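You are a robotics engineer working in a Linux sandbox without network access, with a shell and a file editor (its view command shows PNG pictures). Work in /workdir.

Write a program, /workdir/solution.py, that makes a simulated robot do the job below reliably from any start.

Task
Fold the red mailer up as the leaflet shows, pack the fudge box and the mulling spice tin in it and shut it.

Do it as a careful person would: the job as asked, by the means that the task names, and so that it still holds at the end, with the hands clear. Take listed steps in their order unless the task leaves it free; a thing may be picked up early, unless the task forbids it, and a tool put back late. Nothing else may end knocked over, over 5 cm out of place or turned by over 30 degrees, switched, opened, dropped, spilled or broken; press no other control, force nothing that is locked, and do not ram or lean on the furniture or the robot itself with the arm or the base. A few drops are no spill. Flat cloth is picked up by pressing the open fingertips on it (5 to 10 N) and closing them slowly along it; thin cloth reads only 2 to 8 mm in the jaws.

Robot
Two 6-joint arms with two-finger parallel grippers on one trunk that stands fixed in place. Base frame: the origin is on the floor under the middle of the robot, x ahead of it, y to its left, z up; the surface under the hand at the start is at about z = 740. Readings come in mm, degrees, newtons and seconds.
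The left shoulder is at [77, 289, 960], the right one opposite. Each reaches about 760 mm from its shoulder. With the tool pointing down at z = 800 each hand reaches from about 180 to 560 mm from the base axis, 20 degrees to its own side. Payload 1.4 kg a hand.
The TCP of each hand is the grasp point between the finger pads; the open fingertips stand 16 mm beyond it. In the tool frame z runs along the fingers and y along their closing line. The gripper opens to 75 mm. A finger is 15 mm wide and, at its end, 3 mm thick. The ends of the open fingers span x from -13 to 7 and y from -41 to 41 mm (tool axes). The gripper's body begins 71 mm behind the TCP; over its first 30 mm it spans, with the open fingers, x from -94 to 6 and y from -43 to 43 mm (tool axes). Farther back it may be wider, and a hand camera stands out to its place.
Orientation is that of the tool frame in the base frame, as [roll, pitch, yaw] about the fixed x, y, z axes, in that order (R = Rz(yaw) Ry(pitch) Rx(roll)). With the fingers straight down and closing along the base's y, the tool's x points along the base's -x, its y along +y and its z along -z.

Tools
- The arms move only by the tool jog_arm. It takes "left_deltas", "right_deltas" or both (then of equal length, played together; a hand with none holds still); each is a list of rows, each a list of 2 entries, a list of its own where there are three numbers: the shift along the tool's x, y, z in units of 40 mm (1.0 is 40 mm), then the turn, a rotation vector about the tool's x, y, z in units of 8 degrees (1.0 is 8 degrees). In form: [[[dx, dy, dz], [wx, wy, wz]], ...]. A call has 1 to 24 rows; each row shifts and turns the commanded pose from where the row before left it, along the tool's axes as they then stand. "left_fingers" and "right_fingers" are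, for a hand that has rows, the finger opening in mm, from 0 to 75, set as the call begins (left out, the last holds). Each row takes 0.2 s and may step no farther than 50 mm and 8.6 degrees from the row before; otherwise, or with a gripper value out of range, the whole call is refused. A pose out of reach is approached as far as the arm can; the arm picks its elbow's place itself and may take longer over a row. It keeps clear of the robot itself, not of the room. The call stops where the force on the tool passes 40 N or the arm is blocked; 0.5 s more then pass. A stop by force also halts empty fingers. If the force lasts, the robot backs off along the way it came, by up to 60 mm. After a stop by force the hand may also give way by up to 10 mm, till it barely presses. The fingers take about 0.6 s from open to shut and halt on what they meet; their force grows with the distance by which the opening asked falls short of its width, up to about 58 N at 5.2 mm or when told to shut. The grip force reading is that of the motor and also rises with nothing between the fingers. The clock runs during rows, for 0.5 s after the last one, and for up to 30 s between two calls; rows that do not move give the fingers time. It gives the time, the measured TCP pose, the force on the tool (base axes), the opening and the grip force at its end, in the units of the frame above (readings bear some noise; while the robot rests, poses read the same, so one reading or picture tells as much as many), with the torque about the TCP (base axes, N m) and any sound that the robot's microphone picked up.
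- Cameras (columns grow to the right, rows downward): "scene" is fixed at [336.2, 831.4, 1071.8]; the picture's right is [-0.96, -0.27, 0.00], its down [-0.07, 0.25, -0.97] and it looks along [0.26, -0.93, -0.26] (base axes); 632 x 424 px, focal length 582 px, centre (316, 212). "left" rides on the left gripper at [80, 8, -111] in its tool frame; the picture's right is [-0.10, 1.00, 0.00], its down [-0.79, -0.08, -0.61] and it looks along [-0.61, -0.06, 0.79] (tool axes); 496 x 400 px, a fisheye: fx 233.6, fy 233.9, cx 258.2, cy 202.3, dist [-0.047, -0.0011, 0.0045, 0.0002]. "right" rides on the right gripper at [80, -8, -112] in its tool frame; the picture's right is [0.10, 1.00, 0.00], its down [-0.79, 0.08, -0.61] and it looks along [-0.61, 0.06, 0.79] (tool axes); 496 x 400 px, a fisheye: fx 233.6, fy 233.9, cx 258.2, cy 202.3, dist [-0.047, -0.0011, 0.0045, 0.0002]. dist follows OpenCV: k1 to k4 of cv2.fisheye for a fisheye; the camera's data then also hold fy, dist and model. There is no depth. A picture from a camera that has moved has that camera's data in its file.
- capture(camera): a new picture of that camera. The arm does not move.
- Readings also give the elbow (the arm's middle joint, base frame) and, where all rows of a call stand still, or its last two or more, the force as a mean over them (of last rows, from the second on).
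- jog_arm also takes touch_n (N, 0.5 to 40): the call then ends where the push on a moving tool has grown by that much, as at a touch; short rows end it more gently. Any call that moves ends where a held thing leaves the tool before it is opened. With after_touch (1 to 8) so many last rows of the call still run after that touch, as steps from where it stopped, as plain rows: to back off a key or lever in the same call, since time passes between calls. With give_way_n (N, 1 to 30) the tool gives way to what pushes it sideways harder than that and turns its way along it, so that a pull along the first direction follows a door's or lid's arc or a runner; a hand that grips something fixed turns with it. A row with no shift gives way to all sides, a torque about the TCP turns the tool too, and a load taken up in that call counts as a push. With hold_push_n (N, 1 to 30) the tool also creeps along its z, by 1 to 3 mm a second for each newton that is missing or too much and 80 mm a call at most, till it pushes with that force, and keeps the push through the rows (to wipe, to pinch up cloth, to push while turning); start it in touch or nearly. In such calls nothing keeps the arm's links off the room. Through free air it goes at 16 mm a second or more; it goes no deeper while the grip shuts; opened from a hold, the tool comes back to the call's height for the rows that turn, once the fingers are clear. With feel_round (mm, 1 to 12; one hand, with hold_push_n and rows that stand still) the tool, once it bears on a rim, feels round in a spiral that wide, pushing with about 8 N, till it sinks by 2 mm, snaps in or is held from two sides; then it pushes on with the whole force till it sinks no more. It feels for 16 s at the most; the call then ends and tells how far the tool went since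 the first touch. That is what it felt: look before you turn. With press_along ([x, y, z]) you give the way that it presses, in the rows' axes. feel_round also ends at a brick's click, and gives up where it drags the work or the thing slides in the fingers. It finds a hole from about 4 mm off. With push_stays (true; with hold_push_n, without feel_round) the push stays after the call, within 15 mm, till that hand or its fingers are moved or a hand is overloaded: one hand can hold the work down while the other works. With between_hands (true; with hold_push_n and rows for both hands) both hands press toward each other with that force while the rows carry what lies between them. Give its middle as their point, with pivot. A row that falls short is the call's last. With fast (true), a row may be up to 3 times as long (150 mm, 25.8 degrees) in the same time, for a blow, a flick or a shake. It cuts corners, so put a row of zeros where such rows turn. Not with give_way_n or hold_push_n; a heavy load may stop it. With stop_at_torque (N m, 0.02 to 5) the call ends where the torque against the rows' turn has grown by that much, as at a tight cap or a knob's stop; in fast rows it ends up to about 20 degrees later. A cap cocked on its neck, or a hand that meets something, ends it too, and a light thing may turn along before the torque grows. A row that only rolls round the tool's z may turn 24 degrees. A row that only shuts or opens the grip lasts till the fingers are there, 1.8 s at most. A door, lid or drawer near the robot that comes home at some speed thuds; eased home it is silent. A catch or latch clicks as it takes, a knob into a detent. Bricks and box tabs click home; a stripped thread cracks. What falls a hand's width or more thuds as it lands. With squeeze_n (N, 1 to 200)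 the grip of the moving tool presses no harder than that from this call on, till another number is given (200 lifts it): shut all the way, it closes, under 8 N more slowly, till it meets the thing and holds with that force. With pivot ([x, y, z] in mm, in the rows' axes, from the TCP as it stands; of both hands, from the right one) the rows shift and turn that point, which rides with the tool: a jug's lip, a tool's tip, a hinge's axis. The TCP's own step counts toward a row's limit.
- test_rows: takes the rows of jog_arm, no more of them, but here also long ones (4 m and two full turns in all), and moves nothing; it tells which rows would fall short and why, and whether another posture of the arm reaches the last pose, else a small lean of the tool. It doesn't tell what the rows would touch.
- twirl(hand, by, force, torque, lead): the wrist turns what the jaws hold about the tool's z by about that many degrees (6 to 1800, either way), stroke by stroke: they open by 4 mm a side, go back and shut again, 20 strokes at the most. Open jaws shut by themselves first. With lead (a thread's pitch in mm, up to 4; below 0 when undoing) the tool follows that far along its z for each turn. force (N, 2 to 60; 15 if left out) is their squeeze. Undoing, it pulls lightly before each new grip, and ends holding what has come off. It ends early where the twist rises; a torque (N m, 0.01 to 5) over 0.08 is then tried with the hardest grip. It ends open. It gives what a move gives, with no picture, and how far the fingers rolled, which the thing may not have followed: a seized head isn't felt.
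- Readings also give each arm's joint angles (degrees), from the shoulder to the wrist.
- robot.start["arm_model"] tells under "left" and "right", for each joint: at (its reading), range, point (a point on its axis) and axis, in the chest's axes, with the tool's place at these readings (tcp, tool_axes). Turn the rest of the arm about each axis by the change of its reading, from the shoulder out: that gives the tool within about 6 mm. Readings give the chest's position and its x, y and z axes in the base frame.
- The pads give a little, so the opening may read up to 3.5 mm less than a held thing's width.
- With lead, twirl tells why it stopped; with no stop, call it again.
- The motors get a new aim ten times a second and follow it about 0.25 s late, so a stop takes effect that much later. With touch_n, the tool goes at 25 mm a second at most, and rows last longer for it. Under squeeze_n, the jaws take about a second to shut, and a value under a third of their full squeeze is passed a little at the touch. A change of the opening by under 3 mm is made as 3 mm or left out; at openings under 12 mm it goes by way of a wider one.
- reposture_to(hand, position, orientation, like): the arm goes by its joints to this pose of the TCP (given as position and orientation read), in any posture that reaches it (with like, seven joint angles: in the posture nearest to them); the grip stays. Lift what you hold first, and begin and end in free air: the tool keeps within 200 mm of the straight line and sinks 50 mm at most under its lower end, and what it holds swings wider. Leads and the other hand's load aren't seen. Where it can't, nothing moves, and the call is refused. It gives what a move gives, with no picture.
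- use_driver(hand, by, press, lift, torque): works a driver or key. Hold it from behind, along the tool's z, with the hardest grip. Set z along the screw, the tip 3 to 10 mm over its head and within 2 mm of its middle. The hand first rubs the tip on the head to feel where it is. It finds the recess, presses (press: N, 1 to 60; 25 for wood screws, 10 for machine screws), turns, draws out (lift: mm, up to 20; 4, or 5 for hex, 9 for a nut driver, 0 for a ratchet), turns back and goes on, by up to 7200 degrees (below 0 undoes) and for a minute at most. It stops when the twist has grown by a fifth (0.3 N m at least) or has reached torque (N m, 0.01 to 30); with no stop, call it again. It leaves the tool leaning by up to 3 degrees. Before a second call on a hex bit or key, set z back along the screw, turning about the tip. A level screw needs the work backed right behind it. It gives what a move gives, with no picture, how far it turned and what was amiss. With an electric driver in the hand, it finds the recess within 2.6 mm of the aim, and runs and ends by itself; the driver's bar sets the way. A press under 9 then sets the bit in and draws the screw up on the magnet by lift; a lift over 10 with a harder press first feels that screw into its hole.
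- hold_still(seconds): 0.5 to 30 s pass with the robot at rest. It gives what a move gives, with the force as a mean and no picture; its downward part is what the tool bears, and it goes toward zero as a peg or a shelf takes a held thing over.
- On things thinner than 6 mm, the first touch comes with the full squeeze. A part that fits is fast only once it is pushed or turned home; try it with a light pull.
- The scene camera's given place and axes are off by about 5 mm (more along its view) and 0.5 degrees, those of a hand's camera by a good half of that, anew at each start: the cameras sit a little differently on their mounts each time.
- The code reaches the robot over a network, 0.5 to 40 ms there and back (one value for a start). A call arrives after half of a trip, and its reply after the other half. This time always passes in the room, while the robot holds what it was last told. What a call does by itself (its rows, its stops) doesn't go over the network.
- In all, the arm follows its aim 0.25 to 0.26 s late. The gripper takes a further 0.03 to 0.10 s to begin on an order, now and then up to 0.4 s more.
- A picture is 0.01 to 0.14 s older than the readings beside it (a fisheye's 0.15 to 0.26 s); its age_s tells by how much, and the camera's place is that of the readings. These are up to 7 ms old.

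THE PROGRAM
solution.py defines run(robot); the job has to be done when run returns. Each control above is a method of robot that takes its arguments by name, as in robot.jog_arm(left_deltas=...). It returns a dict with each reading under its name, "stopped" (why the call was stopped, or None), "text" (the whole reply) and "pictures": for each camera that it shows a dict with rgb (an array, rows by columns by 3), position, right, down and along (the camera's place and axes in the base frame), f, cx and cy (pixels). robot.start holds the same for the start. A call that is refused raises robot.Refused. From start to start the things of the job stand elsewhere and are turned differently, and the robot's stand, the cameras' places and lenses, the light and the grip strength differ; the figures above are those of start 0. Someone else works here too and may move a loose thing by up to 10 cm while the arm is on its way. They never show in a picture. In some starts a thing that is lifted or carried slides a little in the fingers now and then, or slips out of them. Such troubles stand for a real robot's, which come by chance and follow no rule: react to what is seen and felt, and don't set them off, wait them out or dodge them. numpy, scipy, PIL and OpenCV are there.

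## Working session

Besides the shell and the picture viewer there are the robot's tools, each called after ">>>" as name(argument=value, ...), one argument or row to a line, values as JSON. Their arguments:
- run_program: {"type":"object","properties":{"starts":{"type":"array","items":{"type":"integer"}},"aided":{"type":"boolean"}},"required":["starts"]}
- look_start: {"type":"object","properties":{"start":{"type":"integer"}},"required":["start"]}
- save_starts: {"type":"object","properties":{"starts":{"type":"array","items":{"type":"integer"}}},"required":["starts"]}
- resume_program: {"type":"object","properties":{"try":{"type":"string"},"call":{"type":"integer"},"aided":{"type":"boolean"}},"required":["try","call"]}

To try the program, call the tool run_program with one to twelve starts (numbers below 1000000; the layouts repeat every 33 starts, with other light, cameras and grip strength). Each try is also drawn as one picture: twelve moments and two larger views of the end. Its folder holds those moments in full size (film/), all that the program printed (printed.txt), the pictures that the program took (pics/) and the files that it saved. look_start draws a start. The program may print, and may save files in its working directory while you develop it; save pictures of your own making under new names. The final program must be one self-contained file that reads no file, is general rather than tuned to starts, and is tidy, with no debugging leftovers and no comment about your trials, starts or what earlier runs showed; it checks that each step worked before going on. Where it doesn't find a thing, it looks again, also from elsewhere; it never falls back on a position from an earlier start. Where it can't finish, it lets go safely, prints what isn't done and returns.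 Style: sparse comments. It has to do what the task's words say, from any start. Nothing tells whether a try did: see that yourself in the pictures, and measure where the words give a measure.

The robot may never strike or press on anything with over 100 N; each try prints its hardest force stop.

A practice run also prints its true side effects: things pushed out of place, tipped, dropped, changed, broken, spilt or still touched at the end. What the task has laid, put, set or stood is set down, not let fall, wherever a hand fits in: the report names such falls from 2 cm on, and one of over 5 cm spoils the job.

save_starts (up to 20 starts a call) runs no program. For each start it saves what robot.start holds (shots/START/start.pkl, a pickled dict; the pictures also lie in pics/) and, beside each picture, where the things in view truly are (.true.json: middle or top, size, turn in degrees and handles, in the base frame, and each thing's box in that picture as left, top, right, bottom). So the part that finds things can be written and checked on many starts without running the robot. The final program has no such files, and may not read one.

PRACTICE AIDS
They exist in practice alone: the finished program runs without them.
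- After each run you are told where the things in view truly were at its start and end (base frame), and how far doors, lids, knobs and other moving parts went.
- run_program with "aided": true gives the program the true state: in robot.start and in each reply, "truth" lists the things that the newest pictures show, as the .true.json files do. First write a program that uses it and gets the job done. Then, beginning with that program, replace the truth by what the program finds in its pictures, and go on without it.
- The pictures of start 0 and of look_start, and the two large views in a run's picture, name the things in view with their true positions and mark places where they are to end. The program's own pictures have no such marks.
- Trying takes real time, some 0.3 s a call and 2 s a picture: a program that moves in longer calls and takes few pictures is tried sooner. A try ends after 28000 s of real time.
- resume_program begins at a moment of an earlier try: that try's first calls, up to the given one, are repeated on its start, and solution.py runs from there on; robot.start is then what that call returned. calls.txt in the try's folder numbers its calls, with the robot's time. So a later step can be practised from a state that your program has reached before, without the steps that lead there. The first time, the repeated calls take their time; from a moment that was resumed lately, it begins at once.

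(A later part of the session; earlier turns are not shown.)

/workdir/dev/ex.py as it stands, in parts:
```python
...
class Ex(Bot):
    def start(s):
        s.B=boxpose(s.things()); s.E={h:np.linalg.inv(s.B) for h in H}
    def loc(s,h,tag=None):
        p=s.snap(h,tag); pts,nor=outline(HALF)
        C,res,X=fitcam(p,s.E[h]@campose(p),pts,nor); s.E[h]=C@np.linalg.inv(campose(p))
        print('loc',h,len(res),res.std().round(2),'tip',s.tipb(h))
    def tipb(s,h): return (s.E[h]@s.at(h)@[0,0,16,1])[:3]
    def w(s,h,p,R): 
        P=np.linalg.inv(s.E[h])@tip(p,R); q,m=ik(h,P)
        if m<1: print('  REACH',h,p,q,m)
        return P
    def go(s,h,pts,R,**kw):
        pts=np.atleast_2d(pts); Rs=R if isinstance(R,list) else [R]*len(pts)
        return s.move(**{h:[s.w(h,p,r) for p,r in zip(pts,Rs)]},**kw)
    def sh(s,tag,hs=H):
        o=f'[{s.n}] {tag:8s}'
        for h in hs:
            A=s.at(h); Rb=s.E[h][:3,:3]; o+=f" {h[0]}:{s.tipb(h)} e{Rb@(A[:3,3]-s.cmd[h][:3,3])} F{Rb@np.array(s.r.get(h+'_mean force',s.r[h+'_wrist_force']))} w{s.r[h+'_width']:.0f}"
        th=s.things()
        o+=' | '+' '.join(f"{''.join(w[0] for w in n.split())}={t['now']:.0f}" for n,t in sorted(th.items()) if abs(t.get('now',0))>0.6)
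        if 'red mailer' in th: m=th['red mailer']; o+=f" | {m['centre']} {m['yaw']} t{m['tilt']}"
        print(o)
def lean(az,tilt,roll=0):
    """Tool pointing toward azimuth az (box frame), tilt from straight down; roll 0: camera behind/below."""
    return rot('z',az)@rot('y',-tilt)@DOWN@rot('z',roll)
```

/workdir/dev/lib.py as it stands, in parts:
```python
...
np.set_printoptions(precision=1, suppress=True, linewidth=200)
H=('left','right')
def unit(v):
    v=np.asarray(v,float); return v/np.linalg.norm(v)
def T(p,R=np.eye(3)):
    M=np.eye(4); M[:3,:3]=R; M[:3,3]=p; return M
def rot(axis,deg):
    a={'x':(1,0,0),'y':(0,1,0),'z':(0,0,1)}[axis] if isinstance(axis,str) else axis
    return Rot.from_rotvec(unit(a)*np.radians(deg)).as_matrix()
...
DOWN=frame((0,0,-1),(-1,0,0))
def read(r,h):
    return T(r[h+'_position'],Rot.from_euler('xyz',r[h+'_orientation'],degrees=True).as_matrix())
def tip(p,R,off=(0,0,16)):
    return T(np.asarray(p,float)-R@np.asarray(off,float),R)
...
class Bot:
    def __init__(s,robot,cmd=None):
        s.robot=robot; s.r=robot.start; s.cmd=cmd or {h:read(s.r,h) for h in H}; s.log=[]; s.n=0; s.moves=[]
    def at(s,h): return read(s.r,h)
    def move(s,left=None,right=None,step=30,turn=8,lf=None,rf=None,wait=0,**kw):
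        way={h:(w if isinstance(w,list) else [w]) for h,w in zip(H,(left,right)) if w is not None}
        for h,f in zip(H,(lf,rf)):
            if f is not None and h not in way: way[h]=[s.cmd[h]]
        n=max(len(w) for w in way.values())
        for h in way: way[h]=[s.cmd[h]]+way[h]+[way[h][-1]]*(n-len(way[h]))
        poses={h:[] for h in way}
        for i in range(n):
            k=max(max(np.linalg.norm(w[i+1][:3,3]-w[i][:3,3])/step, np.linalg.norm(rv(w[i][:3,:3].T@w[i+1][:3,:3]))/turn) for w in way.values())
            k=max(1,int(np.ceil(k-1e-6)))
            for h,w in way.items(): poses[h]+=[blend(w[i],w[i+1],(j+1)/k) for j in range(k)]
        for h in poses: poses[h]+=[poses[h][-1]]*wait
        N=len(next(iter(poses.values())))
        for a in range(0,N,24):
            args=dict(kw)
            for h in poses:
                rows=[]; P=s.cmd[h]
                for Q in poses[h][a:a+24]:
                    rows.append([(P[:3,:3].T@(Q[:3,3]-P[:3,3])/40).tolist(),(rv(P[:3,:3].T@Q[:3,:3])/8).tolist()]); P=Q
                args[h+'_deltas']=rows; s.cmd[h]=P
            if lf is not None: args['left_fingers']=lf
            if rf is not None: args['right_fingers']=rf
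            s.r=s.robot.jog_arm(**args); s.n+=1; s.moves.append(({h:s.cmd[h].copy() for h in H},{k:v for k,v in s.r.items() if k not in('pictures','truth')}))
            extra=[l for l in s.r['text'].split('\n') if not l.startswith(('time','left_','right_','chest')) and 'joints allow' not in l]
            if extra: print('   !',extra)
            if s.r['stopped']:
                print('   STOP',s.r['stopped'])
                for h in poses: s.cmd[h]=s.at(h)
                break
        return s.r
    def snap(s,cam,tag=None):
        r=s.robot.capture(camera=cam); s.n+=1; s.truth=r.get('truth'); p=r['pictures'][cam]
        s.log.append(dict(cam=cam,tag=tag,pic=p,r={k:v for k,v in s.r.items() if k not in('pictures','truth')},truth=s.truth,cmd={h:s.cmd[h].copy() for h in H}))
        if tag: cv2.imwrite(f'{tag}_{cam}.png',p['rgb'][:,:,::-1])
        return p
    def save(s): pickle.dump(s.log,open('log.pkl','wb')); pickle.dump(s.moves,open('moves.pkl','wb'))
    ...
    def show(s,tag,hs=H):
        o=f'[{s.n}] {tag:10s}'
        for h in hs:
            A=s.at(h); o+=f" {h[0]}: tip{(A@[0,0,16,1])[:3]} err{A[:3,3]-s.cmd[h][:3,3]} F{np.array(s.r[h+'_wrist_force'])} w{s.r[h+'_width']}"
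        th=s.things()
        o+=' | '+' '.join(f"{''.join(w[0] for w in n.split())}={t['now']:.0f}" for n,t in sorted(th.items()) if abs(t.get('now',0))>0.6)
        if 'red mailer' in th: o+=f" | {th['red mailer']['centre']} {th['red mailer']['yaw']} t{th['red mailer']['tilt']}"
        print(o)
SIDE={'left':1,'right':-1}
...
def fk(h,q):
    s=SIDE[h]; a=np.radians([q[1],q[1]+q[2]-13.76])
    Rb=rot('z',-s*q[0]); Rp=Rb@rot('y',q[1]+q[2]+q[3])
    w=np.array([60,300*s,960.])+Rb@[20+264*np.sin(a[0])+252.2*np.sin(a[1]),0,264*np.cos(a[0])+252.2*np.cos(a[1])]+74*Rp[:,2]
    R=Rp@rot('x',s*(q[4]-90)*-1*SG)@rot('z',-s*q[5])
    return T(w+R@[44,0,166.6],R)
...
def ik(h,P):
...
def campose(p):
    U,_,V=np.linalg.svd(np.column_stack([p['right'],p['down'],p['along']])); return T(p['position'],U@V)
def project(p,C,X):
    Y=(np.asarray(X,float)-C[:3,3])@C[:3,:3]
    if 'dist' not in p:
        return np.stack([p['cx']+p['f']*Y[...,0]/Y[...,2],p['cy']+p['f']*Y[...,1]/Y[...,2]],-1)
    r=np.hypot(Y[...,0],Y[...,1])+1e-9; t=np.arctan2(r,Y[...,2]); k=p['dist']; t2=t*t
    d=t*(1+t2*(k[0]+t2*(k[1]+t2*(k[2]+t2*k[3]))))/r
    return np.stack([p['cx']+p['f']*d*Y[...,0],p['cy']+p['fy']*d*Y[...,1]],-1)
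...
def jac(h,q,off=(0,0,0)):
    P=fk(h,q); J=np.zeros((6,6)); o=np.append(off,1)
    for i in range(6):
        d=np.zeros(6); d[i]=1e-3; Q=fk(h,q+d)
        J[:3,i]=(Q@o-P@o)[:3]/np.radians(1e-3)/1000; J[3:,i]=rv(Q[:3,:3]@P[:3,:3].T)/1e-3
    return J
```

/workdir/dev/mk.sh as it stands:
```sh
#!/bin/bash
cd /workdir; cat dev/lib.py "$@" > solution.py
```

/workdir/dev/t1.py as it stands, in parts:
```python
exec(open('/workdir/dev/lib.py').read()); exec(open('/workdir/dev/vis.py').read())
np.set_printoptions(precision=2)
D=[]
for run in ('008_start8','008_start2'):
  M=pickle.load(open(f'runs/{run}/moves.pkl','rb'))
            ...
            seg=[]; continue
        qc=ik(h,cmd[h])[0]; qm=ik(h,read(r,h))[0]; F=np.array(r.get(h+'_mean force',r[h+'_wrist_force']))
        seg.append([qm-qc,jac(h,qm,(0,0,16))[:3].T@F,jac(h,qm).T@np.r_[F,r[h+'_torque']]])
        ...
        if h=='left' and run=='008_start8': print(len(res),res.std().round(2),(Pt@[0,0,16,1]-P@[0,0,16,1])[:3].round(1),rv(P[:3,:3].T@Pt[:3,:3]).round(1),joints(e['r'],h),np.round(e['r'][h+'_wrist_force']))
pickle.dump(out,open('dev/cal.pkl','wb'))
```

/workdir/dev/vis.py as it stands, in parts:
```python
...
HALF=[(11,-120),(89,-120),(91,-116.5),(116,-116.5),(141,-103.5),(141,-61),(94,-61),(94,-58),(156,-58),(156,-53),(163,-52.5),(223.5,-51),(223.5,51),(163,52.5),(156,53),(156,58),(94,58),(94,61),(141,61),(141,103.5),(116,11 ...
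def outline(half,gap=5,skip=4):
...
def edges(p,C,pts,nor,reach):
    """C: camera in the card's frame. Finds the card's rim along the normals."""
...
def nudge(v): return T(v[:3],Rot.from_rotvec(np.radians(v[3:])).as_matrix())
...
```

```bash
cd /workdir; cat > dev/t2.py <<'E'
exec(open('/workdir/dev/lib.py').read()); exec(open('/workdir/dev/vis.py').read())
np.set_printoptions(precision=2)
out=pickle.load(open('dev/cal.pkl','rb')); pts,nor=outline(HALF)
def grav(h,q):
    # rough gravity torques: masses at elbow, wrist, hand
    a=np.radians([q[1],q[1]+q[2]-13.76]); J=jac(h,q,(-44,0,-130))[:3]
    t=J.T@[0,0,-9.81*1.3]
    t[1]+=9.81*(1.2*.264*np.sin(a[0])*.5+1.0*(.264*np.sin(a[0])+.126*np.sin(a[1]))); t[2]+=9.81*1.0*.126*np.sin(a[1])
    return t
for run in ('008_start8','008_start2'):
  for h in H:
    S=[]
    for rn,hh,e,B,C,res in out:
        if rn!=run or hh!=h or res.std()>.7 or len(res)<100: continue
        p=e['pic']; X,u,n,g=edges(p,C,pts,nor,3); P=read(e['r'],h); q=ik(h,P)[0]
        F=np.array(e['r'].get(h+'_mean force',e['r'][h+'_wrist_force'])); dq=q-ik(h,e['cmd'][h])[0]
        S.append((p,X,u,n,q,np.linalg.inv(P)@campose(p),C,grav(h,q),jac(h,q,(0,0,16))[:3].T@F*(np.linalg.norm(F)>3),B))
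    for mode in range(3):
        def cam(v,s):
            p,X,u,n,q,M,C,g,t,B=s
            qq=q+v[:6]+(mode>0)*v[15:21]*(g+t)+(mode>1)*v[21:27]*np.tanh((g+t)/.1)
            return np.linalg.inv(B@T([v[12],v[13],0],rot('z',v[14])))@fk(h,qq)@M@nudge(v[6:12])
        def f(v):
            return np.concatenate([((project(s[0],cam(v,s),s[1])-s[2])*s[3]).sum(1) for s in S]+[v[:6]/3,v[6:9]/2,v[9:12]/.3,v[12:15]/.2,v[15:]/.5])
        o=least_squares(f,np.zeros(27),loss='soft_l1',f_scale=1); v=o.x
        E=np.array([((cam(v,s)@np.linalg.inv(s[5])@[0,0,16,1])-(s[6]@np.linalg.inv(s[5])@[0,0,16,1]))[:3] for s in S])
        print(run,h,mode,len(S),o.fun[:-27].std().round(2),'off',v[:6],'cam',v[6:12],'B',v[12:15],'\n      flex',v[15:21],'bl',v[21:],'tiperr',E.std(0),np.abs(E).max(0))
E
python3 dev/t2.py
```

```text
008_start8 left 0 32 1.27 off [-0.43  0.36  0.93  2.5   0.54  4.05] cam [ 0.35  1.03 -2.72 -0.38  0.69  0.1 ] B [ -0.16 -15.93   0.27] 
      flex [0. 0. 0. 0. 0. 0.] bl [0. 0. 0. 0. 0. 0.] tiperr [1.76 1.56 1.34] [4.29 5.16 3.38]
008_start8 left 1 32 0.98 off [-0.25 -1.04  1.74  2.39  0.7   4.16] cam [ 1.34 -0.6  -0.67 -0.33  0.48  0.05] B [ -0.18 -17.95   0.13] 
      flex [ 0.33  0.08 -0.02  0.22  0.26  1.06] bl [0. 0. 0. 0. 0. 0.] tiperr [1.21 1.36 0.84] [2.81 4.93 2.68]
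008_start8 left 2 32 0.97 off [-0.26 -1.12  1.8   2.36  0.69  4.15] cam [ 1.34 -0.65 -0.49 -0.32  0.48  0.05] B [ -0.18 -18.09   0.13] 
      flex [ 0.23  0.08 -0.03  0.21  0.13  0.63] bl [ 0.11 -0.05  0.04  0.02  0.06  0.04] tiperr [1.22 1.38 0.83] [2.77 5.   2.62]
008_start8 right 0 32 0.95 off [-0.79  1.08 -0.56  2.14 -1.2  -0.74] cam [ 3.57 -0.05 -1.27 -0.61 -0.07 -0.49] B [ 3.27 -6.53 -0.24] 
      flex [0. 0. 0. 0. 0. 0.] bl [0. 0. 0. 0. 0. 0.] tiperr [1.5  0.87 0.87] [3.2  2.56 1.81]
008_start8 right 1 32 0.86 off [-0.75 -1.45  0.61  1.98 -1.3  -0.87] cam [ 3.34 -2.12  3.7  -0.29 -0.07 -0.34] B [ 3.78 -8.68 -0.26] 
      flex [0.   0.11 0.02 0.63 2.78 0.  ] bl [0. 0. 0. 0. 0. 0.] tiperr [1.27 0.75 0.84] [2.99 1.61 1.89]
008_start8 right 2 32 0.86 off [-0.74 -1.32  0.57  1.79 -1.36 -0.86] cam [ 3.48 -1.84  3.52 -0.27 -0.11 -0.37] B [ 3.59 -8.92 -0.27] 
      flex [0.   0.1  0.04 0.43 3.64 0.  ] bl [-0.   -0.03  0.02  0.2  -0.15  0.  ] tiperr [1.24 0.74 0.85] [3.01 1.62 1.97]
008_start2 left 0 32 1.19 off [-0.01  0.5   0.26  1.61  0.38  1.16] cam [ 0.15  4.74 -4.62  0.05  0.15  0.13] B [ -0.19 -10.89   0.19] 
      flex [0. 0. 0. 0. 0. 0.] bl [0. 0. 0. 0. 0. 0.] tiperr [1.55 1.15 1.4 ] [3.77 2.41 3.41]
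008_start2 left 1 32 0.89 off [ 0.18 -1.1   1.22  1.51  0.5   1.12] cam [ 0.53  2.96 -2.39  0.09  0.08 -0.02] B [ -0.23 -13.5    0.07] 
      flex [ 0.22  0.09 -0.03  0.26  0.55  1.06] bl [0. 0. 0. 0. 0. 0.] tiperr [1.17 0.9  0.9 ] [2.51 2.11 2.72]
008_start2 left 2 32 0.88 off [ 0.18 -1.2   1.36  1.48  0.46  1.1 ] cam [ 0.44  2.9  -2.06  0.1   0.09 -0.01] B [ -0.24 -13.83   0.06] 
      flex [ 0.1   0.1  -0.04  0.24  0.24  0.48] bl [ 0.15 -0.1   0.03  0.01  0.15  0.02] tiperr [1.19 0.92 0.88] [2.51 2.32 2.61]
008_start2 right 0 32 1.16 off [ 0.52  0.92 -0.37 -0.4   1.18  1.23] cam [-0.01  2.26 -4.83 -0.26 -0.04  0.17] B [ 0.84 -0.3   0.42] 
      flex [0. 0. 0. 0. 0. 0.] bl [0. 0. 0. 0. 0. 0.] tiperr [1.47 1.12 0.96] [3.46 4.07 2.25]
008_start2 right 1 32 0.94 off [ 0.27 -0.39  0.31 -0.27  1.23  1.23] cam [-0.05  0.04 -2.39 -0.21  0.04  0.16] B [ 3.34 -0.4   0.2 ] 
      flex [ 0.12  0.05 -0.    0.05  0.71  0.31] bl [0. 0. 0. 0. 0. 0.] tiperr [1.24 0.78 0.74] [3.15 2.41 2.  ]
008_start2 right 2 32 0.94 off [ 0.28 -0.43  0.32 -0.25  1.22  1.23] cam [-0.04 -0.08 -2.16 -0.2   0.04  0.17] B [ 3.28 -0.4   0.2 ] 
      flex [ 0.15  0.06 -0.    0.05  0.24  0.2 ] bl [-0.03 -0.01  0.01 -0.01  0.13  0.  ] tiperr [1.25 0.78 0.74] [3.27 2.4  1.96]
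```

```bash
cd /workdir; cat > dev/t1.py <<'E'
exec(open('/workdir/dev/lib.py').read())
from scipy.optimize import least_squares
np.set_printoptions(precision=2)
D=[]
for run in ('008_start8','008_start2'):
  M=pickle.load(open(f'runs/{run}/moves.pkl','rb'))
  for h in H:
    seg=[]; 
    for i,(cmd,r) in enumerate(M):
        if i<34 or r[h+'_position'][2]>790 or r['stopped'] or 'out of reach' in r['text']:
            if len(seg)>5: D.append(seg)
            seg=[]; continue
        qm=ik(h,read(r,h))[0]; F=np.array(r.get(h+'_mean force',r[h+'_wrist_force']))
        seg.append([((read(r,h)-cmd[h])@[0,0,16,1])[:3],jac(h,qm,(0,0,16))[:3],F])
    if len(seg)>5: D.append(seg)
def f(k):
    o=[]
    for S in D:
        e=np.array([np.linalg.solve(1000*J@np.diag(1/np.array([k[0],k[0],k[0],k[1],k[2],k[2]]))@J.T,dx)-F for dx,J,F in S]); o.append((e-e.mean(0)).ravel())
    return np.concatenate(o)
o=least_squares(f,[80,10,10]); print(o.x,o.fun.std())
for k in ([80,10,10],[80,20,10],[80,40,10],[80,15,15]): print(k,f(k).std())
E
python3 dev/t1.py
```

```text
[72.27 13.04 11.13] 1.1405705979857028
[80, 10, 10] 1.1644642668187344
[80, 20, 10] 1.287792746988679
[80, 40, 10] 2.0451553621254215
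[80, 15, 15] 1.1836172455035732
```

```bash
cd /workdir
python3 - <<'E'
s=open('/workdir/dev/lib.py').read()
s=s.replace("H=('left','right')","H=('left','right')\n_lf=None\ndef say(*a):\n    global _lf\n    if _lf is None: _lf=open('log.txt','w')\n    print(*a,file=_lf,flush=True)")
s=s.replace("if extra: print('   !',extra)","extra=[l[:170] for l in extra if not l.startswith('stops so far')]\n            if extra: say('   !',extra)").replace("                print('   STOP',s.r['stopped'])\n","").replace("        print(o)","        say(o)")
s+='''KP=np.array([80,80,80,10,10,10.])
def loaded(h,P,F,off=(0,0,16)):
    q=ik(h,P)[0]; return fk(h,q+np.degrees(jac(h,q,off)[:3].T@np.asarray(F,float)/KP))
'''
open('/workdir/dev/lib.py','w').write(s)
s=open('/workdir/dev/ex.py').read().replace('print(','say(')
s=s.replace("""    def w(s,h,p,R): 
        P=np.linalg.inv(s.E[h])@tip(p,R); q,m=ik(h,P)""","""    def w(s,h,p,R,F=None): 
        P=np.linalg.inv(s.E[h])@tip(p,R,s.off[h])
        if F is not None: P=loaded(h,P,s.E[h][:3,:3].T@np.asarray(F,float),s.off[h])
        q,m=ik(h,P)""")
s=s.replace("def go(s,h,pts,R,**kw):","def go(s,h,pts,R,F=None,**kw):").replace("s.w(h,p,r) for","s.w(h,p,r,F) for")
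s=s.replace("s.at(h)@[0,0,16,1])[:3]\n","s.at(h)@[*s.off[h],1])[:3]\n").replace("for h in H}\n    def loc","for h in H}; s.off={h:(0,0,16) for h in H}\n    def loc")
s=s.replace("e{Rb@(A[:3,3]-s.cmd[h][:3,3])}","e{Rb@((A-s.cmd[h])@[*s.off[h],1])[:3]}")
open('/workdir/dev/ex.py','w').write(s)
E
cat > dev/e2.py <<'E'
def run(robot):
    b=Ex(robot); b.start()
    b.move(right=T([280,-250,950],DOWN),lf=0,rf=75)
    RL=lean(-10,30); RR=lean(90,15,-90)
    b.go('left',[-10,35,130],RL,wait=2); b.loc('left')
    b.go('left',[-10,35,40],RL,wait=2); b.loc('left')
    b.go('left',[-10,35,5],RL,wait=2); b.sh('l',['left'])
    b.go('left',[-10,35,4],RL,F=[0,0,-8],wait=2); b.sh('l',['left'])
    b.go('left',[-10,35,4],RL,F=[0,-1,-24],wait=2); b.sh('l',['left'])
    b.off['right']=(0,-37.5*np.sign(RR[1,1]),16); X=30
    b.go('right',[80,-130,110],RR,wait=2); b.loc('right')
    b.go('right',[X,-130,30],RR,wait=2); b.loc('right','r')
    b.go('right',[X,-128,0],RR,F=[0,0,-2],wait=2); b.sh('dn',['right'])
    for F in ([0,3,-2],[0,6,-1],[0,7,0],[0,7,1],[0,7,2],[0,7,3],[0,7,4],[0,7,5]):
        b.go('right',[X,-120,0],RR,F=F,wait=2); b.sh(f'F{F}',['right'])
    b.snap('scene','a'); b.snap('right','a')
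    for a in (15,20,30,45,60,75,90):
        c,s_=np.cos(np.radians(a)),np.sin(np.radians(a))
        b.go('right',[X,-56.5-60*c,60*s_],RR,F=np.array([0,c,-s_])*4+np.array([0,s_,c])*1.5,wait=2,step=5); b.sh(f'a{a}',['right'])
    b.snap('scene','b')
    b.go('right',[X,-120,40],RR,wait=2,step=10); b.sh('rel',['right'])
    for i in range(3):
        b.move(right=b.cmd['right'],wait=15); b.sh('hold',['right'])
    b.snap('scene','c')
    b.save()
E
dev/mk.sh dev/vis.py dev/ex.py dev/e2.py
```

```text
(no output)
```

>>> run_program(
  starts=[13],
  aided=true,
)

```text
start 13: the program ran to its end; ended at 44 s after 36 calls; force stops 0; side effects: gift box is still touched; picture: runs/009_start13/film.png
truly, at the start (base frame, mm): red mailer middle [406.0, 78.0, 741.0], turned -74.0 degrees; fudge box middle [277.0, 409.0, 749.0], turned -10.0 degrees; red mailer inside top [410.0, 79.0, 743.0], turned -74.0 degrees; mulling spice tin middle [468.0, -221.0, 749.0], turned 7.0 degrees; red mailer left inner wall middle [351.0, 264.0, 741.0], turned to 0.0 degrees (shut 90.0, open 0.0); red mailer right front ear middle [356.0, -57.0, 741.0], turned to -0.0 degrees (shut 90.0, open 0.0); red mailer left wall top middle [361.0, 232.0, 741.0], turned to 0.0 degrees (shut 90.0, open 0.0); red mailer left outer wall middle [371.0, 198.0, 741.0], turned to -0.0 degrees (shut 90.0, open 0.0); red mailer right outer wall middle [442.0, -42.0, 741.0], turned to -0.0 degrees (shut 90.0, open 0.0); red mailer front wall middle [322.0, 53.0, 741.0], turned to 0.0 degrees (shut 90.0, open 0.0); red mailer right wall top middle [452.0, -75.0, 741.0], turned to 0.0 degrees (shut 90.0, open 0.0); red mailer left back ear middle [457.0, 213.0, 741.0], turned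 to 0.0 degrees (shut 90.0, open 0.0); red mailer left front ear middle [291.0, 164.0, 741.0], turned to -0.0 degrees (shut 90.0, open 0.0); red mailer right inner wall middle [461.0, -108.0, 741.0], turned to 0.0 degrees (shut 90.0, open 0.0); red mailer left lid wing middle [544.0, 229.0, 741.0], turned to 0.0 degrees (shut 90.0, open 0.0); red mailer right back ear middle [522.0, -7.0, 741.0], turned to 0.0 degrees (shut 90.0, open 0.0)
truly, at the end (base frame, mm): red mailer middle [406.0, 78.0, 741.0], turned -74.0 degrees; fudge box middle [277.0, 409.0, 749.0], turned -10.0 degrees; red mailer inside top [410.0, 79.0, 743.0], turned -74.0 degrees; mulling spice tin middle [468.0, -221.0, 749.0], turned 7.0 degrees; red mailer back wall middle [491.0, 103.0, 741.0], turned to 0.0 degrees (shut 90.0, open 0.0); red mailer front wall middle [322.0, 53.0, 742.0], turned to -0.0 degrees (shut 90.0, open 0.0); red mailer left back ear middle [457.0, 213.0, 741.0], turned to 0.0 degrees (shut 90.0, open 0.0); red mailer right front ear middle [356.0, -57.0, 742.0], turned to -0.0 degrees (shut 90.0, open 0.0); red mailer left outer wall middle [371.0, 198.0, 741.0], turned to 0.0 degrees (shut 90.0, open 0.0); red mailer lid middle [574.0, 128.0, 741.0], turned to -0.0 degrees (shut 90.0, open 0.0); red mailer left wall top middle [361.0, 232.0, 742.0], turned to -0.0 degrees (shut 90.0, open 0.0); red mailer right back ear middle [522.0, -7.0, 741.0], turned to 0.0 degrees (shut 90.0, open 0.0); red mailer left lid wing middle [544.0, 229.0, 741.0], turned to 0.0 degrees (shut 90.0, open 0.0); red mailer right outer wall middle [442.0, -42.0, 742.0], turned to 0.0 degrees (shut 90.0, open 0.0); red mailer left front ear middle [291.0, 164.0, 741.0], turned to 0.0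 degrees (shut 90.0, open 0.0); red mailer left inner wall middle [351.0, 264.0, 742.0], turned to -0.0 degrees (shut 90.0, open 0.0)
truly, parts that move: red mailer left inner wall turns from 90 (shut) to 0 (open) degrees: 0 at the start, 0 to 0 on the way, -0 at the end; red mailer right front ear turns from 90 (shut) to 0 (open) degrees: -0 at the start, -0 to -0 on the way, -0 at the end; red mailer left wall top turns from 90 (shut) to 0 (open) degrees: 0 at the start, 0 to 0 on the way, -0 at the end; red mailer left outer wall turns from 90 (shut) to 0 (open) degrees: -0 at the start, -0 to -0 on the way, 0 at the end; red mailer right outer wall turns from 90 (shut) to 0 (open) degrees: -0 at the start, -0 to -0 on the way, 0 at the end; red mailer front wall turns from 90 (shut) to 0 (open) degrees: 0 at the start, 0 to 0 on the way, -0 at the end; red mailer right wall top turns from 90 (shut) to 0 (open) degrees: 0 at the start, 0 to 0 on the way, -0 at the end; red mailer left back ear turns from 90 (shut) to 0 (open) degrees: 0 at the start, 0 to 0 on the way, 0 at the end
```

```bash
cd /workdir; cat $(ls -d runs/* | tail -1)/log.txt
```

```text
loc left 173 0.32 tip [-25.7  27.7 126.2]
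loc left 139 0.27 tip [-7.7 46.1 47.7]
[6] l        l:[-8.5 38.8 12.8] e[1.5 3.8 7.8] F[-0.1  0.3  0.6] w0 |  | [406.0, 78.0, 741.0] -74.0 t0
[7] l        l:[-14.3  34.2   3.6] e[17.3 18.  21.2] F[0.1 0.8 6.8] w0 |  | [406.0, 78.0, 741.0] -74.0 t0
[8] l        l:[-16.8  28.6  -0.3] e[62.  61.8 52.1] F[ 1.6  2.7 20.1] w0 |  | [406.0, 78.0, 741.0] -74.0 t0
loc right 224 0.37 tip [  77.  -138.7  113.5]
loc right 153 0.42 tip [  35.7 -137.3   32.5]
[13] dn       r:[  33.  -133.2    1.6] e[ 1.7 -1.4  6.5] F[ 0.9 -0.9  0.6] w75 |  | [406.0, 78.0, 741.0] -74.0 t0
   ! ['right hand out of reach, approached as far as the arm can: row 2 (row 2: the arm would meet the other arm; short by 12.0 mm and 2.0 degrees)']
[14] F[0, 3, -2] r:[  30.1 -126.8    1.8] e[  4.7 -25.4   0.4] F[ 0.9 -1.8  1.4] w75 |  | [406.0, 78.0, 741.0] -74.0 t0
   ! ['right hand out of reach, approached as far as the arm can: row 1 (row 1: the arm would meet the other arm; short by 24.0 mm and 5.0 degrees)']
[15] F[0, 6, -1] r:[  28.5 -119.8    2.4] e[  8.8 -42.5 -10.1] F[ 0.8 -1.8  1. ] w75 |  | [406.0, 78.0, 741.0] -74.0 t0
   ! ['right hand out of reach, approached as far as the arm can: row 1 (row 1: the arm would meet the other arm; short by 11.0 mm and 2.0 degrees)']
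[16] F[0, 7, 0] r:[  28.3 -119.6    2.4] e[ 10.7 -51.3 -16.1] F[ 0.9 -1.9  0. ] w75 |  | [406.0, 78.0, 741.0] -74.0 t0
[17] F[0, 7, 1] r:[  27.9 -119.2    2.6] e[ 10.7 -52.7 -18.8] F[ 0.8 -1.3 -0.1] w75 |  | [406.0, 78.0, 741.0] -74.0 t0
   ! ['right hand out of reach, approached as far as the arm can: row 1 (row 1: the arm would meet the other arm; short by 4.0 mm and 0.0 degrees)']
[18] F[0, 7, 2] r:[  27.8 -119.2    2.6] e[ 11.1 -54.5 -21.8] F[ 0.5 -2.3  0.7] w75 |  | [406.0, 78.0, 741.0] -74.0 t0
   ! ['right hand out of reach, approached as far as the arm can: row 1 (row 1: the arm would meet the other arm; short by 4.0 mm and 0.0 degrees)']
[19] F[0, 7, 3] r:[  27.8 -119.2    2.6] e[ 11.5 -56.2 -24.8] F[ 0.6 -1.7 -0.5] w75 |  | [406.0, 78.0, 741.0] -74.0 t0
   ! ['right hand out of reach, approached as far as the arm can: row 1 (row 1: the arm would meet the other arm; short by 3.0 mm and 0.0 degrees)']
[20] F[0, 7, 4] r:[  27.8 -119.2    2.6] e[ 11.9 -58.  -27.8] F[ 1.4 -1.7  0.7] w75 |  | [406.0, 78.0, 741.0] -74.0 t0
   ! ['right hand out of reach, approached as far as the arm can: row 1 (row 1: the arm would meet the other arm; short by 4.0 mm and 0.0 degrees)']
[21] F[0, 7, 5] r:[  27.8 -119.2    2.6] e[ 12.3 -59.7 -30.8] F[ 0.5 -1.6  0.1] w75 |  | [406.0, 78.0, 741.0] -74.0 t0
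[24] a15      r:[  31.4 -132.2    2. ] e[  8.9 -49.9 -24.6] F[-0.1 -0.3 -0.1] w75 |  | [406.0, 78.0, 741.0] -74.0 t0
[25] a20      r:[  34.2 -134.5    3.9] e[ 11.5 -53.1 -26.7] F[ 0.6 -1.1  0. ] w75 |  | [406.0, 78.0, 741.0] -74.0 t0
   ! ['right hand out of reach, approached as far as the arm can: row 2 (row 2: the arm would meet the other arm; short by 3.0 mm and 0.0 degrees)']
[26] a30      r:[  33.9 -132.1    6.7] e[ 10.4 -53.2 -30.9] F[ 0.5 -0.2 -0. ] w75 |  | [406.0, 78.0, 741.0] -74.0 t0
   ! ['right hand out of reach, approached as far as the arm can: row 1 (row 1: the arm would meet the other arm; short by 5.0 mm and 1.0 degrees)']
[27] a45      r:[  34.  -132.     6.7] e[  9.1 -58.2 -39.1] F[ 1.  -1.5 -0.1] w75 |  | [406.0, 78.0, 741.0] -74.0 t0
   ! ['right hand out of reach, approached as far as the arm can: row 1 (row 1: the arm would meet the other arm; short by 4.0 mm and 1.0 degrees)']
[28] a60      r:[  34.  -132.     6.7] e[  7.5 -64.6 -43.9] F[ 0.5 -1.4 -0.2] w75 |  | [406.0, 78.0, 741.0] -74.0 t0
   ! ['right hand out of reach, approached as far as the arm can: row 1 (row 1: the arm would meet the other arm; short by 4.0 mm and 1.0 degrees)']
[29] a75      r:[  34.  -131.9    6.7] e[  5.9 -71.5 -45.2] F[ 0.8 -1.4 -0.8] w75 |  | [406.0, 78.0, 741.0] -74.0 t0
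   ! ['right hand out of reach, approached as far as the arm can: row 1 (row 1: the arm would meet the other arm; short by 4.0 mm and 1.0 degrees)']
[30] a90      r:[  34.  -132.     6.8] e[  4.3 -78.7 -42.7] F[ 0.6 -1.6 -0.5] w75 |  | [406.0, 78.0, 741.0] -74.0 t0
[32] rel      r:[  38.3 -197.3   -0.6] e[  8.3 -77.3 -40.6] F[-1.   1.5 -0.2] w75 |  | [406.0, 78.0, 741.0] -74.0 t0
[33] hold     r:[  38.4 -197.5   -0.6] e[  8.4 -77.5 -40.6] F[-0.6  0.8 -0.4] w75 |  | [406.0, 78.0, 741.0] -74.0 t0
[34] hold     r:[  38.3 -197.7   -0.6] e[  8.3 -77.7 -40.6] F[-0.4  0.8 -0.3] w75 |  | [406.0, 78.0, 741.0] -74.0 t0
[35] hold     r:[  38.1 -197.9   -0.5] e[  8.1 -77.9 -40.5] F[-0.5  0.9 -0.3] w75 |  | [406.0, 78.0, 741.0] -74.0 t0
```

```bash
cd /workdir; cat > dev/e2.py <<'E'
def run(robot):
    b=Ex(robot); b.start()
    b.move(right=T([280,-250,950],DOWN),lf=0,rf=75)
    RL=lean(20,14); RR=lean(180,15,90)
    hp=np.array([-70,0,4])
    b.go('left',hp+[0,0,120],RL,wait=2); b.loc('left')
    b.go('left',hp+[0,0,30],RL,wait=2); b.loc('left')
    b.go('left',hp,RL,wait=2); b.sh('l',['left'])
    b.go('left',hp,RL,F=[0,0,-8],wait=2); b.sh('l',['left'])
    b.go('left',hp,RL,F=[-1,0,-24],wait=2); b.sh('l',['left'])
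    b.off['right']=(0,37.5*np.sign(RR[0,1]),16); Y=0
    b.go('right',[234,Y,110],RR,wait=2); b.loc('right')
    b.go('right',[234,Y,30],RR,wait=2); b.loc('right','r')
    b.go('right',[230,Y,0],RR,F=[0,0,-2],wait=2); b.sh('dn',['right'])
    for F in ([-3,0,-2],[-6,0,-1],[-7,0,0],[-7,0,1],[-7,0,2],[-7,0,3]):
        b.go('right',[224,Y,0],RR,F=F,wait=2); b.sh(f'F{F}',['right'])
    b.snap('scene','a'); b.snap('right','a')
    for a in (10,20,30,45,60,75,90):
        c,s_=np.cos(np.radians(a)),np.sin(np.radians(a))
        b.go('right',[94+125*c,Y,125*s_],RR,F=np.array([-c,0,-s_])*3+np.array([-s_,0,c])*1.,wait=2,step=8); b.sh(f'a{a}',['right'])
    b.snap('scene','b')
    b.go('right',[180,Y,100],RR,wait=2,step=10); b.sh('rel',['right'])
    for i in range(3):
        b.move(right=b.cmd['right'],wait=15); b.sh('hold',['right'])
    b.snap('scene','c')
    b.save()
E
dev/mk.sh dev/vis.py dev/ex.py dev/e2.py
```

```text
(no output)
```

>>> run_program(
  starts=[13],
  aided=true,
)

```text
start 13: the program ran to its end; ended at 47 s after 34 calls; force stops 0; side effects: gift box is still touched; picture: runs/010_start13/film.png
truly, at the start (base frame, mm): red mailer middle [406.0, 78.0, 741.0], turned -74.0 degrees; fudge box middle [277.0, 409.0, 749.0], turned -10.0 degrees; red mailer inside top [410.0, 79.0, 743.0], turned -74.0 degrees; mulling spice tin middle [468.0, -221.0, 749.0], turned 7.0 degrees; red mailer left inner wall middle [351.0, 264.0, 741.0], turned to 0.0 degrees (shut 90.0, open 0.0); red mailer right front ear middle [356.0, -57.0, 741.0], turned to -0.0 degrees (shut 90.0, open 0.0); red mailer left wall top middle [361.0, 232.0, 741.0], turned to 0.0 degrees (shut 90.0, open 0.0); red mailer left outer wall middle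 [371.0, 198.0, 741.0], turned to -0.0 degrees (shut 90.0, open 0.0); red mailer right outer wall middle [442.0, -42.0, 741.0], turned to -0.0 degrees (shut 90.0, open 0.0); red mailer front wall middle [322.0, 53.0, 741.0], turned to 0.0 degrees (shut 90.0, open 0.0); red mailer right wall top middle [452.0, -75.0, 741.0], turned to 0.0 degrees (shut 90.0, open 0.0); red mailer left back ear middle [457.0, 213.0, 741.0], turned to 0.0 degrees (shut 90.0, open 0.0); red mailer left front ear middle [291.0, 164.0, 741.0], turned to -0.0 degrees (shut 90.0, open 0.0); red mailer right inner wall middle [461.0, -108.0, 741.0], turned to 0.0 degrees (shut 90.0, open 0.0); red mailer left lid wing middle [544.0, 229.0, 741.0], turned to 0.0 degrees (shut 90.0, open 0.0); red mailer right back ear middle [522.0, -7.0, 741.0], turned to 0.0 degrees (shut 90.0, open 0.0)
truly, at the end (base frame, mm): red mailer middle [406.0, 79.0, 741.0], turned -74.0 degrees; fudge box middle [277.0, 409.0, 749.0], turned -10.0 degrees; red mailer inside top [410.0, 80.0, 743.0], turned -74.0 degrees; mulling spice tin middle [468.0, -221.0, 749.0], turned 7.0 degrees; red mailer left outer wall middle [371.0, 198.0, 742.0], turned to 0.1 degrees (shut 90.0, open 0.0); red mailer left wall top middle [361.0, 232.0, 742.0], turned to -0.0 degrees (shut 90.0, open 0.0); red mailer left front ear middle [291.0, 164.0, 742.0], turned to 0.0 degrees (shut 90.0, open 0.0); red mailer left back ear middle [457.0, 213.0, 742.0], turned to 0.2 degrees (shut 90.0, open 0.0); red mailer left inner wall middle [351.0, 265.0, 742.0], turned to -0.0 degrees (shut 90.0, open 0.0); red mailer right wall top middle [451.0, -75.0, 742.0], turned to 4.1 degrees (shut 90.0, open 0.0); red mailer right outer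 wall middle [442.0, -41.0, 742.0], turned to 0.2 degrees (shut 90.0, open 0.0); red mailer front wall middle [322.0, 54.0, 742.0], turned to 0.0 degrees (shut 90.0, open 0.0); red mailer back wall middle [491.0, 103.0, 742.0], turned to 0.0 degrees (shut 90.0, open 0.0); red mailer right inner wall middle [461.0, -108.0, 744.0], turned to -1.6 degrees (shut 90.0, open 0.0); red mailer right back ear middle [522.0, -7.0, 742.0], turned to 0.0 degrees (shut 90.0, open 0.0); red mailer right front ear middle [356.0, -56.0, 742.0], turned to 0.0 degrees (shut 90.0, open 0.0)
truly, parts that move: red mailer left inner wall turns from 90 (shut) to 0 (open) degrees: 0 at the start, 0 to 0 on the way, -0 at the end; red mailer right front ear turns from 90 (shut) to 0 (open) degrees: -0 at the start, -0 to -0 on the way, 0 at the end; red mailer left wall top turns from 90 (shut) to 0 (open) degrees: 0 at the start, 0 to 0 on the way, -0 at the end; red mailer left outer wall turns from 90 (shut) to 0 (open) degrees: -0 at the start, -0 to 0.1 on the way, 0.1 at the end; red mailer right outer wall turns from 90 (shut) to 0 (open) degrees: -0 at the start, -0 to 10.1 on the way, 0.2 at the end; red mailer front wall turns from 90 (shut) to 0 (open) degrees: 0 at the start, 0 to 0 on the way, 0 at the end; red mailer right wall top turns from 90 (shut) to 0 (open) degrees: 0 at the start, 0 to 11.8 on the way, 4.1 at the end; red mailer left back ear turns from 90 (shut) to 0 (open) degrees: 0 at the start, 0 to 0.2 on the way, 0.2 at the end
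```

```bash
cd /workdir; cat $(ls -d runs/* | tail -1)/log.txt
```

```text
loc left 214 0.41 tip [-79.9  -0.2 124.6]
loc left 191 0.5 tip [-67.9   9.   39.3]
[6] l        l:[-68.6   1.7   9.2] e[1.4 1.7 5.2] F[-0.4  0.2  0.3] w0 |  | [406.0, 78.0, 741.0] -74.0 t0
[7] l        l:[-72.   -4.3   1.6] e[10.3 11.3 11.6] F[0.4 0.6 5.6] w0 |  | [406.0, 78.0, 741.0] -74.0 t0
[8] l        l:[-74.8  -8.4  -1.5] e[39.8 42.3 32.7] F[ 2.4  2.2 19.6] w0 |  | [406.0, 78.0, 741.0] -74.0 t0
loc right 222 0.42 tip [233.6  -6.  117.3]
loc right 218 0.45 tip [228.7  -1.9  37.6]
[13] dn       r:[230.3   0.8   3.9] e[-0.3  2.4  9.9] F[-0.1 -0.9  3.6] w75 |  | [406.0, 78.0, 741.0] -74.0 t0
[14] F[-3, 0, -2] r:[219.6   1.6   3.9] e[13.1  4.   8.7] F[2.1 1.4 2.7] w75 |  | [406.0, 78.0, 741.0] -74.0 t0
[15] F[-6, 0, -1] r:[218.3   1.2   4.2] e[30.3  4.   4.2] F[4.9 0.1 0.3] w75 |  | [406.0, 78.0, 741.0] -74.0 t0
[16] F[-7, 0, 0] r:[217.9   1.1   4.3] e[36.2  3.7  0.5] F[5.8 1.1 0.7] w75 |  | [406.0, 78.0, 741.0] -74.0 t0
[17] F[-7, 0, 1] r:[218.    1.    4.4] e[36.7  2.9 -2.4] F[5.6 2.1 1.3] w75 |  | [406.0, 78.0, 741.0] -74.0 t0
[18] F[-7, 0, 2] r:[217.9   1.1   4.8] e[36.9  2.3 -5.1] F[ 5.2  0.2 -0.5] w75 |  | [406.0, 78.0, 741.0] -74.0 t0
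[19] F[-7, 0, 3] r:[217.9   1.3   4.8] e[37.2  1.7 -8.1] F[ 5.8  1.  -0.5] w75 |  | [406.0, 78.0, 741.0] -74.0 t0
[22] a10      r:[218.9  -0.   11.6] e[ 20.9   0.5 -12.8] F[ 2.6  0.4 -0.9] w75 | riw=1 row=2 rwt=1 | [406.0, 78.0, 741.0] -74.0 t0
[23] a20      r:[214.3  -0.2  33. ] e[ 22.1   0.6 -10.9] F[ 3.4  0.1 -0.2] w75 | riw=6 row=7 rwt=6 | [406.0, 78.0, 741.0] -74.0 t0
[24] a30      r:[206.3  -0.7  51.1] e[ 22.7   0.3 -10.8] F[ 3.8  0.  -0.2] w75 | riw=11 row=10 rwt=12 | [406.0, 78.0, 741.0] -74.0 t0
[25] a45      r:[171.5  -1.6  76.8] e[ 5.9 -0.8 -8.5] F[ 0.3 -1.4 -0.6] w75 | riw=-2 rwt=4 | [406.0, 78.0, 741.0] -74.0 t0
[26] a60      r:[148.1  -1.   98.4] e[ 5.2 -0.4 -4.3] F[ 0.7 -1.6 -0.2] w75 | riw=-2 rwt=4 | [406.0, 78.0, 741.0] -74.0 t0
[27] a75      r:[118.7   1.7 117. ] e[1.9 1.8 3.9] F[ 0.6 -2.  -0.3] w75 | riw=-2 rwt=4 | [406.0, 78.0, 741.0] -74.0 t0
  REACH right [ 94.   0. 125.] [33.2 72.3 14.2 91.2 72.2 15.8] -3.1840760834090958
[28] a90      r:[ 91.8  -1.9 113.2] e[ 2.1 -0.4 -2. ] F[ 0.3 -0.1 -0.1] w75 | rwt=4 | [406.0, 78.0, 741.0] -74.0 t0
[30] rel      r:[177.9  -2.8  93.9] e[-2.1 -2.8 -6.1] F[-0.4  2.6  0. ] w75 | riw=-2 rwt=4 | [406.0, 78.0, 741.0] -74.0 t0
[31] hold     r:[178.2  -2.8  94. ] e[-1.8 -2.8 -6. ] F[-0.2  2.   0.1] w75 | riw=-2 rwt=4 | [406.0, 78.0, 741.0] -74.0 t0
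[32] hold     r:[178.3  -2.9  94.1] e[-1.7 -2.9 -5.9] F[-0.3  1.9  0.2] w75 | riw=-2 rwt=4 | [406.0, 78.0, 741.0] -74.0 t0
[33] hold     r:[178.6  -3.   94.3] e[-1.4 -3.  -5.7] F[-0.3  1.7  0.2] w75 | riw=-2 rwt=4 | [406.0, 79.0, 741.0] -74.0 t0
```

```bash
cd /workdir; cat > dev/e2.py <<'E'
def run(robot):
    b=Ex(robot); b.start()
    b.move(right=T([280,-250,950],DOWN),lf=0,rf=75)
    RL=lean(20,14); RR=rot('x',15)@lean(180,25,0)
    hp=np.array([-75,35,4])
    b.go('left',hp+[0,0,120],RL,wait=2); b.loc('left')
    b.go('left',hp+[0,0,30],RL,wait=2); b.loc('left')
    b.go('left',hp,RL,wait=2)
    b.go('left',hp,RL,F=[0,0,-8],wait=2)
    b.go('left',hp,RL,F=[0,-1,-22],wait=2); b.sh('l',['left'])
    b.off['right']=(6,-37.5*np.sign(RR[1,1]),16); X=70
    b.go('right',[X,-130,100],RR,wait=2); b.loc('right')
    b.go('right',[X,-130,30],RR,wait=2); b.loc('right','r')
    b.go('right',[X,-128,2],RR,F=[0,0,-2],wait=2); b.sh('dn',['right'])
    for F in ([0,3,-2],[0,6,-1],[0,7,1],[0,7,3],[0,7,5]):
        b.go('right',[X,-120,2],RR,F=F,wait=2); b.sh(f'F{F}',['right'])
    b.snap('scene','a'); b.snap('right','a')
    def arc(a,r=60,f=4):
        c,s_=np.cos(np.radians(a)),np.sin(np.radians(a))
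        b.go('right',[X,-56.5-r*c,2+r*s_],RR,F=np.array([0,c,-s_])*f+np.array([0,s_,c])*1.5,wait=2,step=8); b.sh(f'a{a}',['right'])
    for a in (10,20,30,45): arc(a)
    arc(60,55,1); arc(75,45,0); arc(90,45,0)
    b.snap('scene','b')
    for y in (-100,-40,-100,-25,-100,-10,-100):
        b.go('right',[X,y,42],RR,wait=2,step=10); b.sh(f'y{y}',['right'])
        if y==-100: b.move(right=b.cmd['right'],wait=20); b.sh('hold',['right'])
    b.snap('scene','c')
    b.save()
E
dev/mk.sh dev/vis.py dev/ex.py dev/e2.py
```

```text
(no output)
```

>>> run_program(
  starts=[13],
  aided=true,
)

```text
start 13: the program ran to its end; ended at 67 s after 40 calls; force stops 0; side effects: gift box is still touched; picture: runs/011_start13/film.png
truly, at the start (base frame, mm): red mailer middle [406.0, 78.0, 741.0], turned -74.0 degrees; fudge box middle [277.0, 409.0, 749.0], turned -10.0 degrees; red mailer inside top [410.0, 79.0, 743.0], turned -74.0 degrees; mulling spice tin middle [468.0, -221.0, 749.0], turned 7.0 degrees; red mailer left inner wall middle [351.0, 264.0, 741.0], turned to 0.0 degrees (shut 90.0, open 0.0); red mailer right front ear middle [356.0, -57.0, 741.0], turned to -0.0 degrees (shut 90.0, open 0.0); red mailer left wall top middle [361.0, 232.0, 741.0], turned to 0.0 degrees (shut 90.0, open 0.0); red mailer left outer wall middle [371.0, 198.0, 741.0], turned to -0.0 degrees (shut 90.0, open 0.0); red mailer right outer wall middle [442.0, -42.0, 741.0], turned to -0.0 degrees (shut 90.0, open 0.0); red mailer front wall middle [322.0, 53.0, 741.0], turned to 0.0 degrees (shut 90.0, open 0.0); red mailer right wall top middle [452.0, -75.0, 741.0], turned to 0.0 degrees (shut 90.0, open 0.0); red mailer left back ear middle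 [457.0, 213.0, 741.0], turned to 0.0 degrees (shut 90.0, open 0.0); red mailer left front ear middle [291.0, 164.0, 741.0], turned to -0.0 degrees (shut 90.0, open 0.0); red mailer right inner wall middle [461.0, -108.0, 741.0], turned to 0.0 degrees (shut 90.0, open 0.0); red mailer left lid wing middle [544.0, 229.0, 741.0], turned to 0.0 degrees (shut 90.0, open 0.0); red mailer right back ear middle [522.0, -7.0, 741.0], turned to 0.0 degrees (shut 90.0, open 0.0)
truly, at the end (base frame, mm): red mailer middle [413.0, 78.0, 741.0], turned -69.0 degrees; fudge box middle [277.0, 409.0, 749.0], turned -10.0 degrees; red mailer inside top [417.0, 80.0, 743.0], turned -69.0 degrees; mulling spice tin middle [468.0, -221.0, 749.0], turned 7.0 degrees; red mailer left outer wall middle [369.0, 195.0, 742.0], turned to 0.0 degrees (shut 90.0, open 0.0); red mailer left back ear middle [454.0, 216.0, 742.0], turned to 0.0 degrees (shut 90.0, open 0.0); red mailer right front ear middle [373.0, -60.0, 742.0], turned to 0.0 degrees (shut 90.0, open 0.0); red mailer left wall top middle [357.0, 228.0, 742.0], turned to -0.0 degrees (shut 90.0, open 0.0); red mailer front wall middle [331.0, 47.0, 742.0], turned to -0.0 degrees (shut 90.0, open 0.0); red mailer back wall middle [496.0, 109.0, 741.0], turned to 0.0 degrees (shut 90.0, open 0.0); red mailer left inner wall middle [345.0, 260.0, 742.0], turned to -0.0 degrees (shut 90.0, open 0.0); red mailer right outer wall middle [457.0, -39.0, 742.0], turned to -0.0 degrees (shut 90.0, open 0.0); red mailer left front ear middle [292.0, 155.0, 742.0], turned to 0.0 degrees (shut 90.0, open 0.0); red mailer right wall top middle [469.0, -72.0, 742.0], turned to -0.0 degrees (shut 90.0, open 0.0); red mailer left lid wing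 middle [540.0, 238.0, 742.0], turned to 0.0 degrees (shut 90.0, open 0.0); red mailer right inner wall middle [481.0, -104.0, 742.0], turned to 0.0 degrees (shut 90.0, open 0.0)
truly, parts that move: red mailer left inner wall turns from 90 (shut) to 0 (open) degrees: 0 at the start, 0 to 0 on the way, -0 at the end; red mailer right front ear turns from 90 (shut) to 0 (open) degrees: -0 at the start, -0 to -0 on the way, 0 at the end; red mailer left wall top turns from 90 (shut) to 0 (open) degrees: 0 at the start, 0 to 0 on the way, -0 at the end; red mailer left outer wall turns from 90 (shut) to 0 (open) degrees: -0 at the start, -0 to -0 on the way, 0 at the end; red mailer right outer wall turns from 90 (shut) to 0 (open) degrees: -0 at the start, -0 to -0 on the way, -0 at the end; red mailer front wall turns from 90 (shut) to 0 (open) degrees: 0 at the start, 0 to 0 on the way, -0 at the end; red mailer right wall top turns from 90 (shut) to 0 (open) degrees: 0 at the start, 0 to 0 on the way, -0 at the end; red mailer left back ear turns from 90 (shut) to 0 (open) degrees: 0 at the start, 0 to 0 on the way, 0 at the end
```

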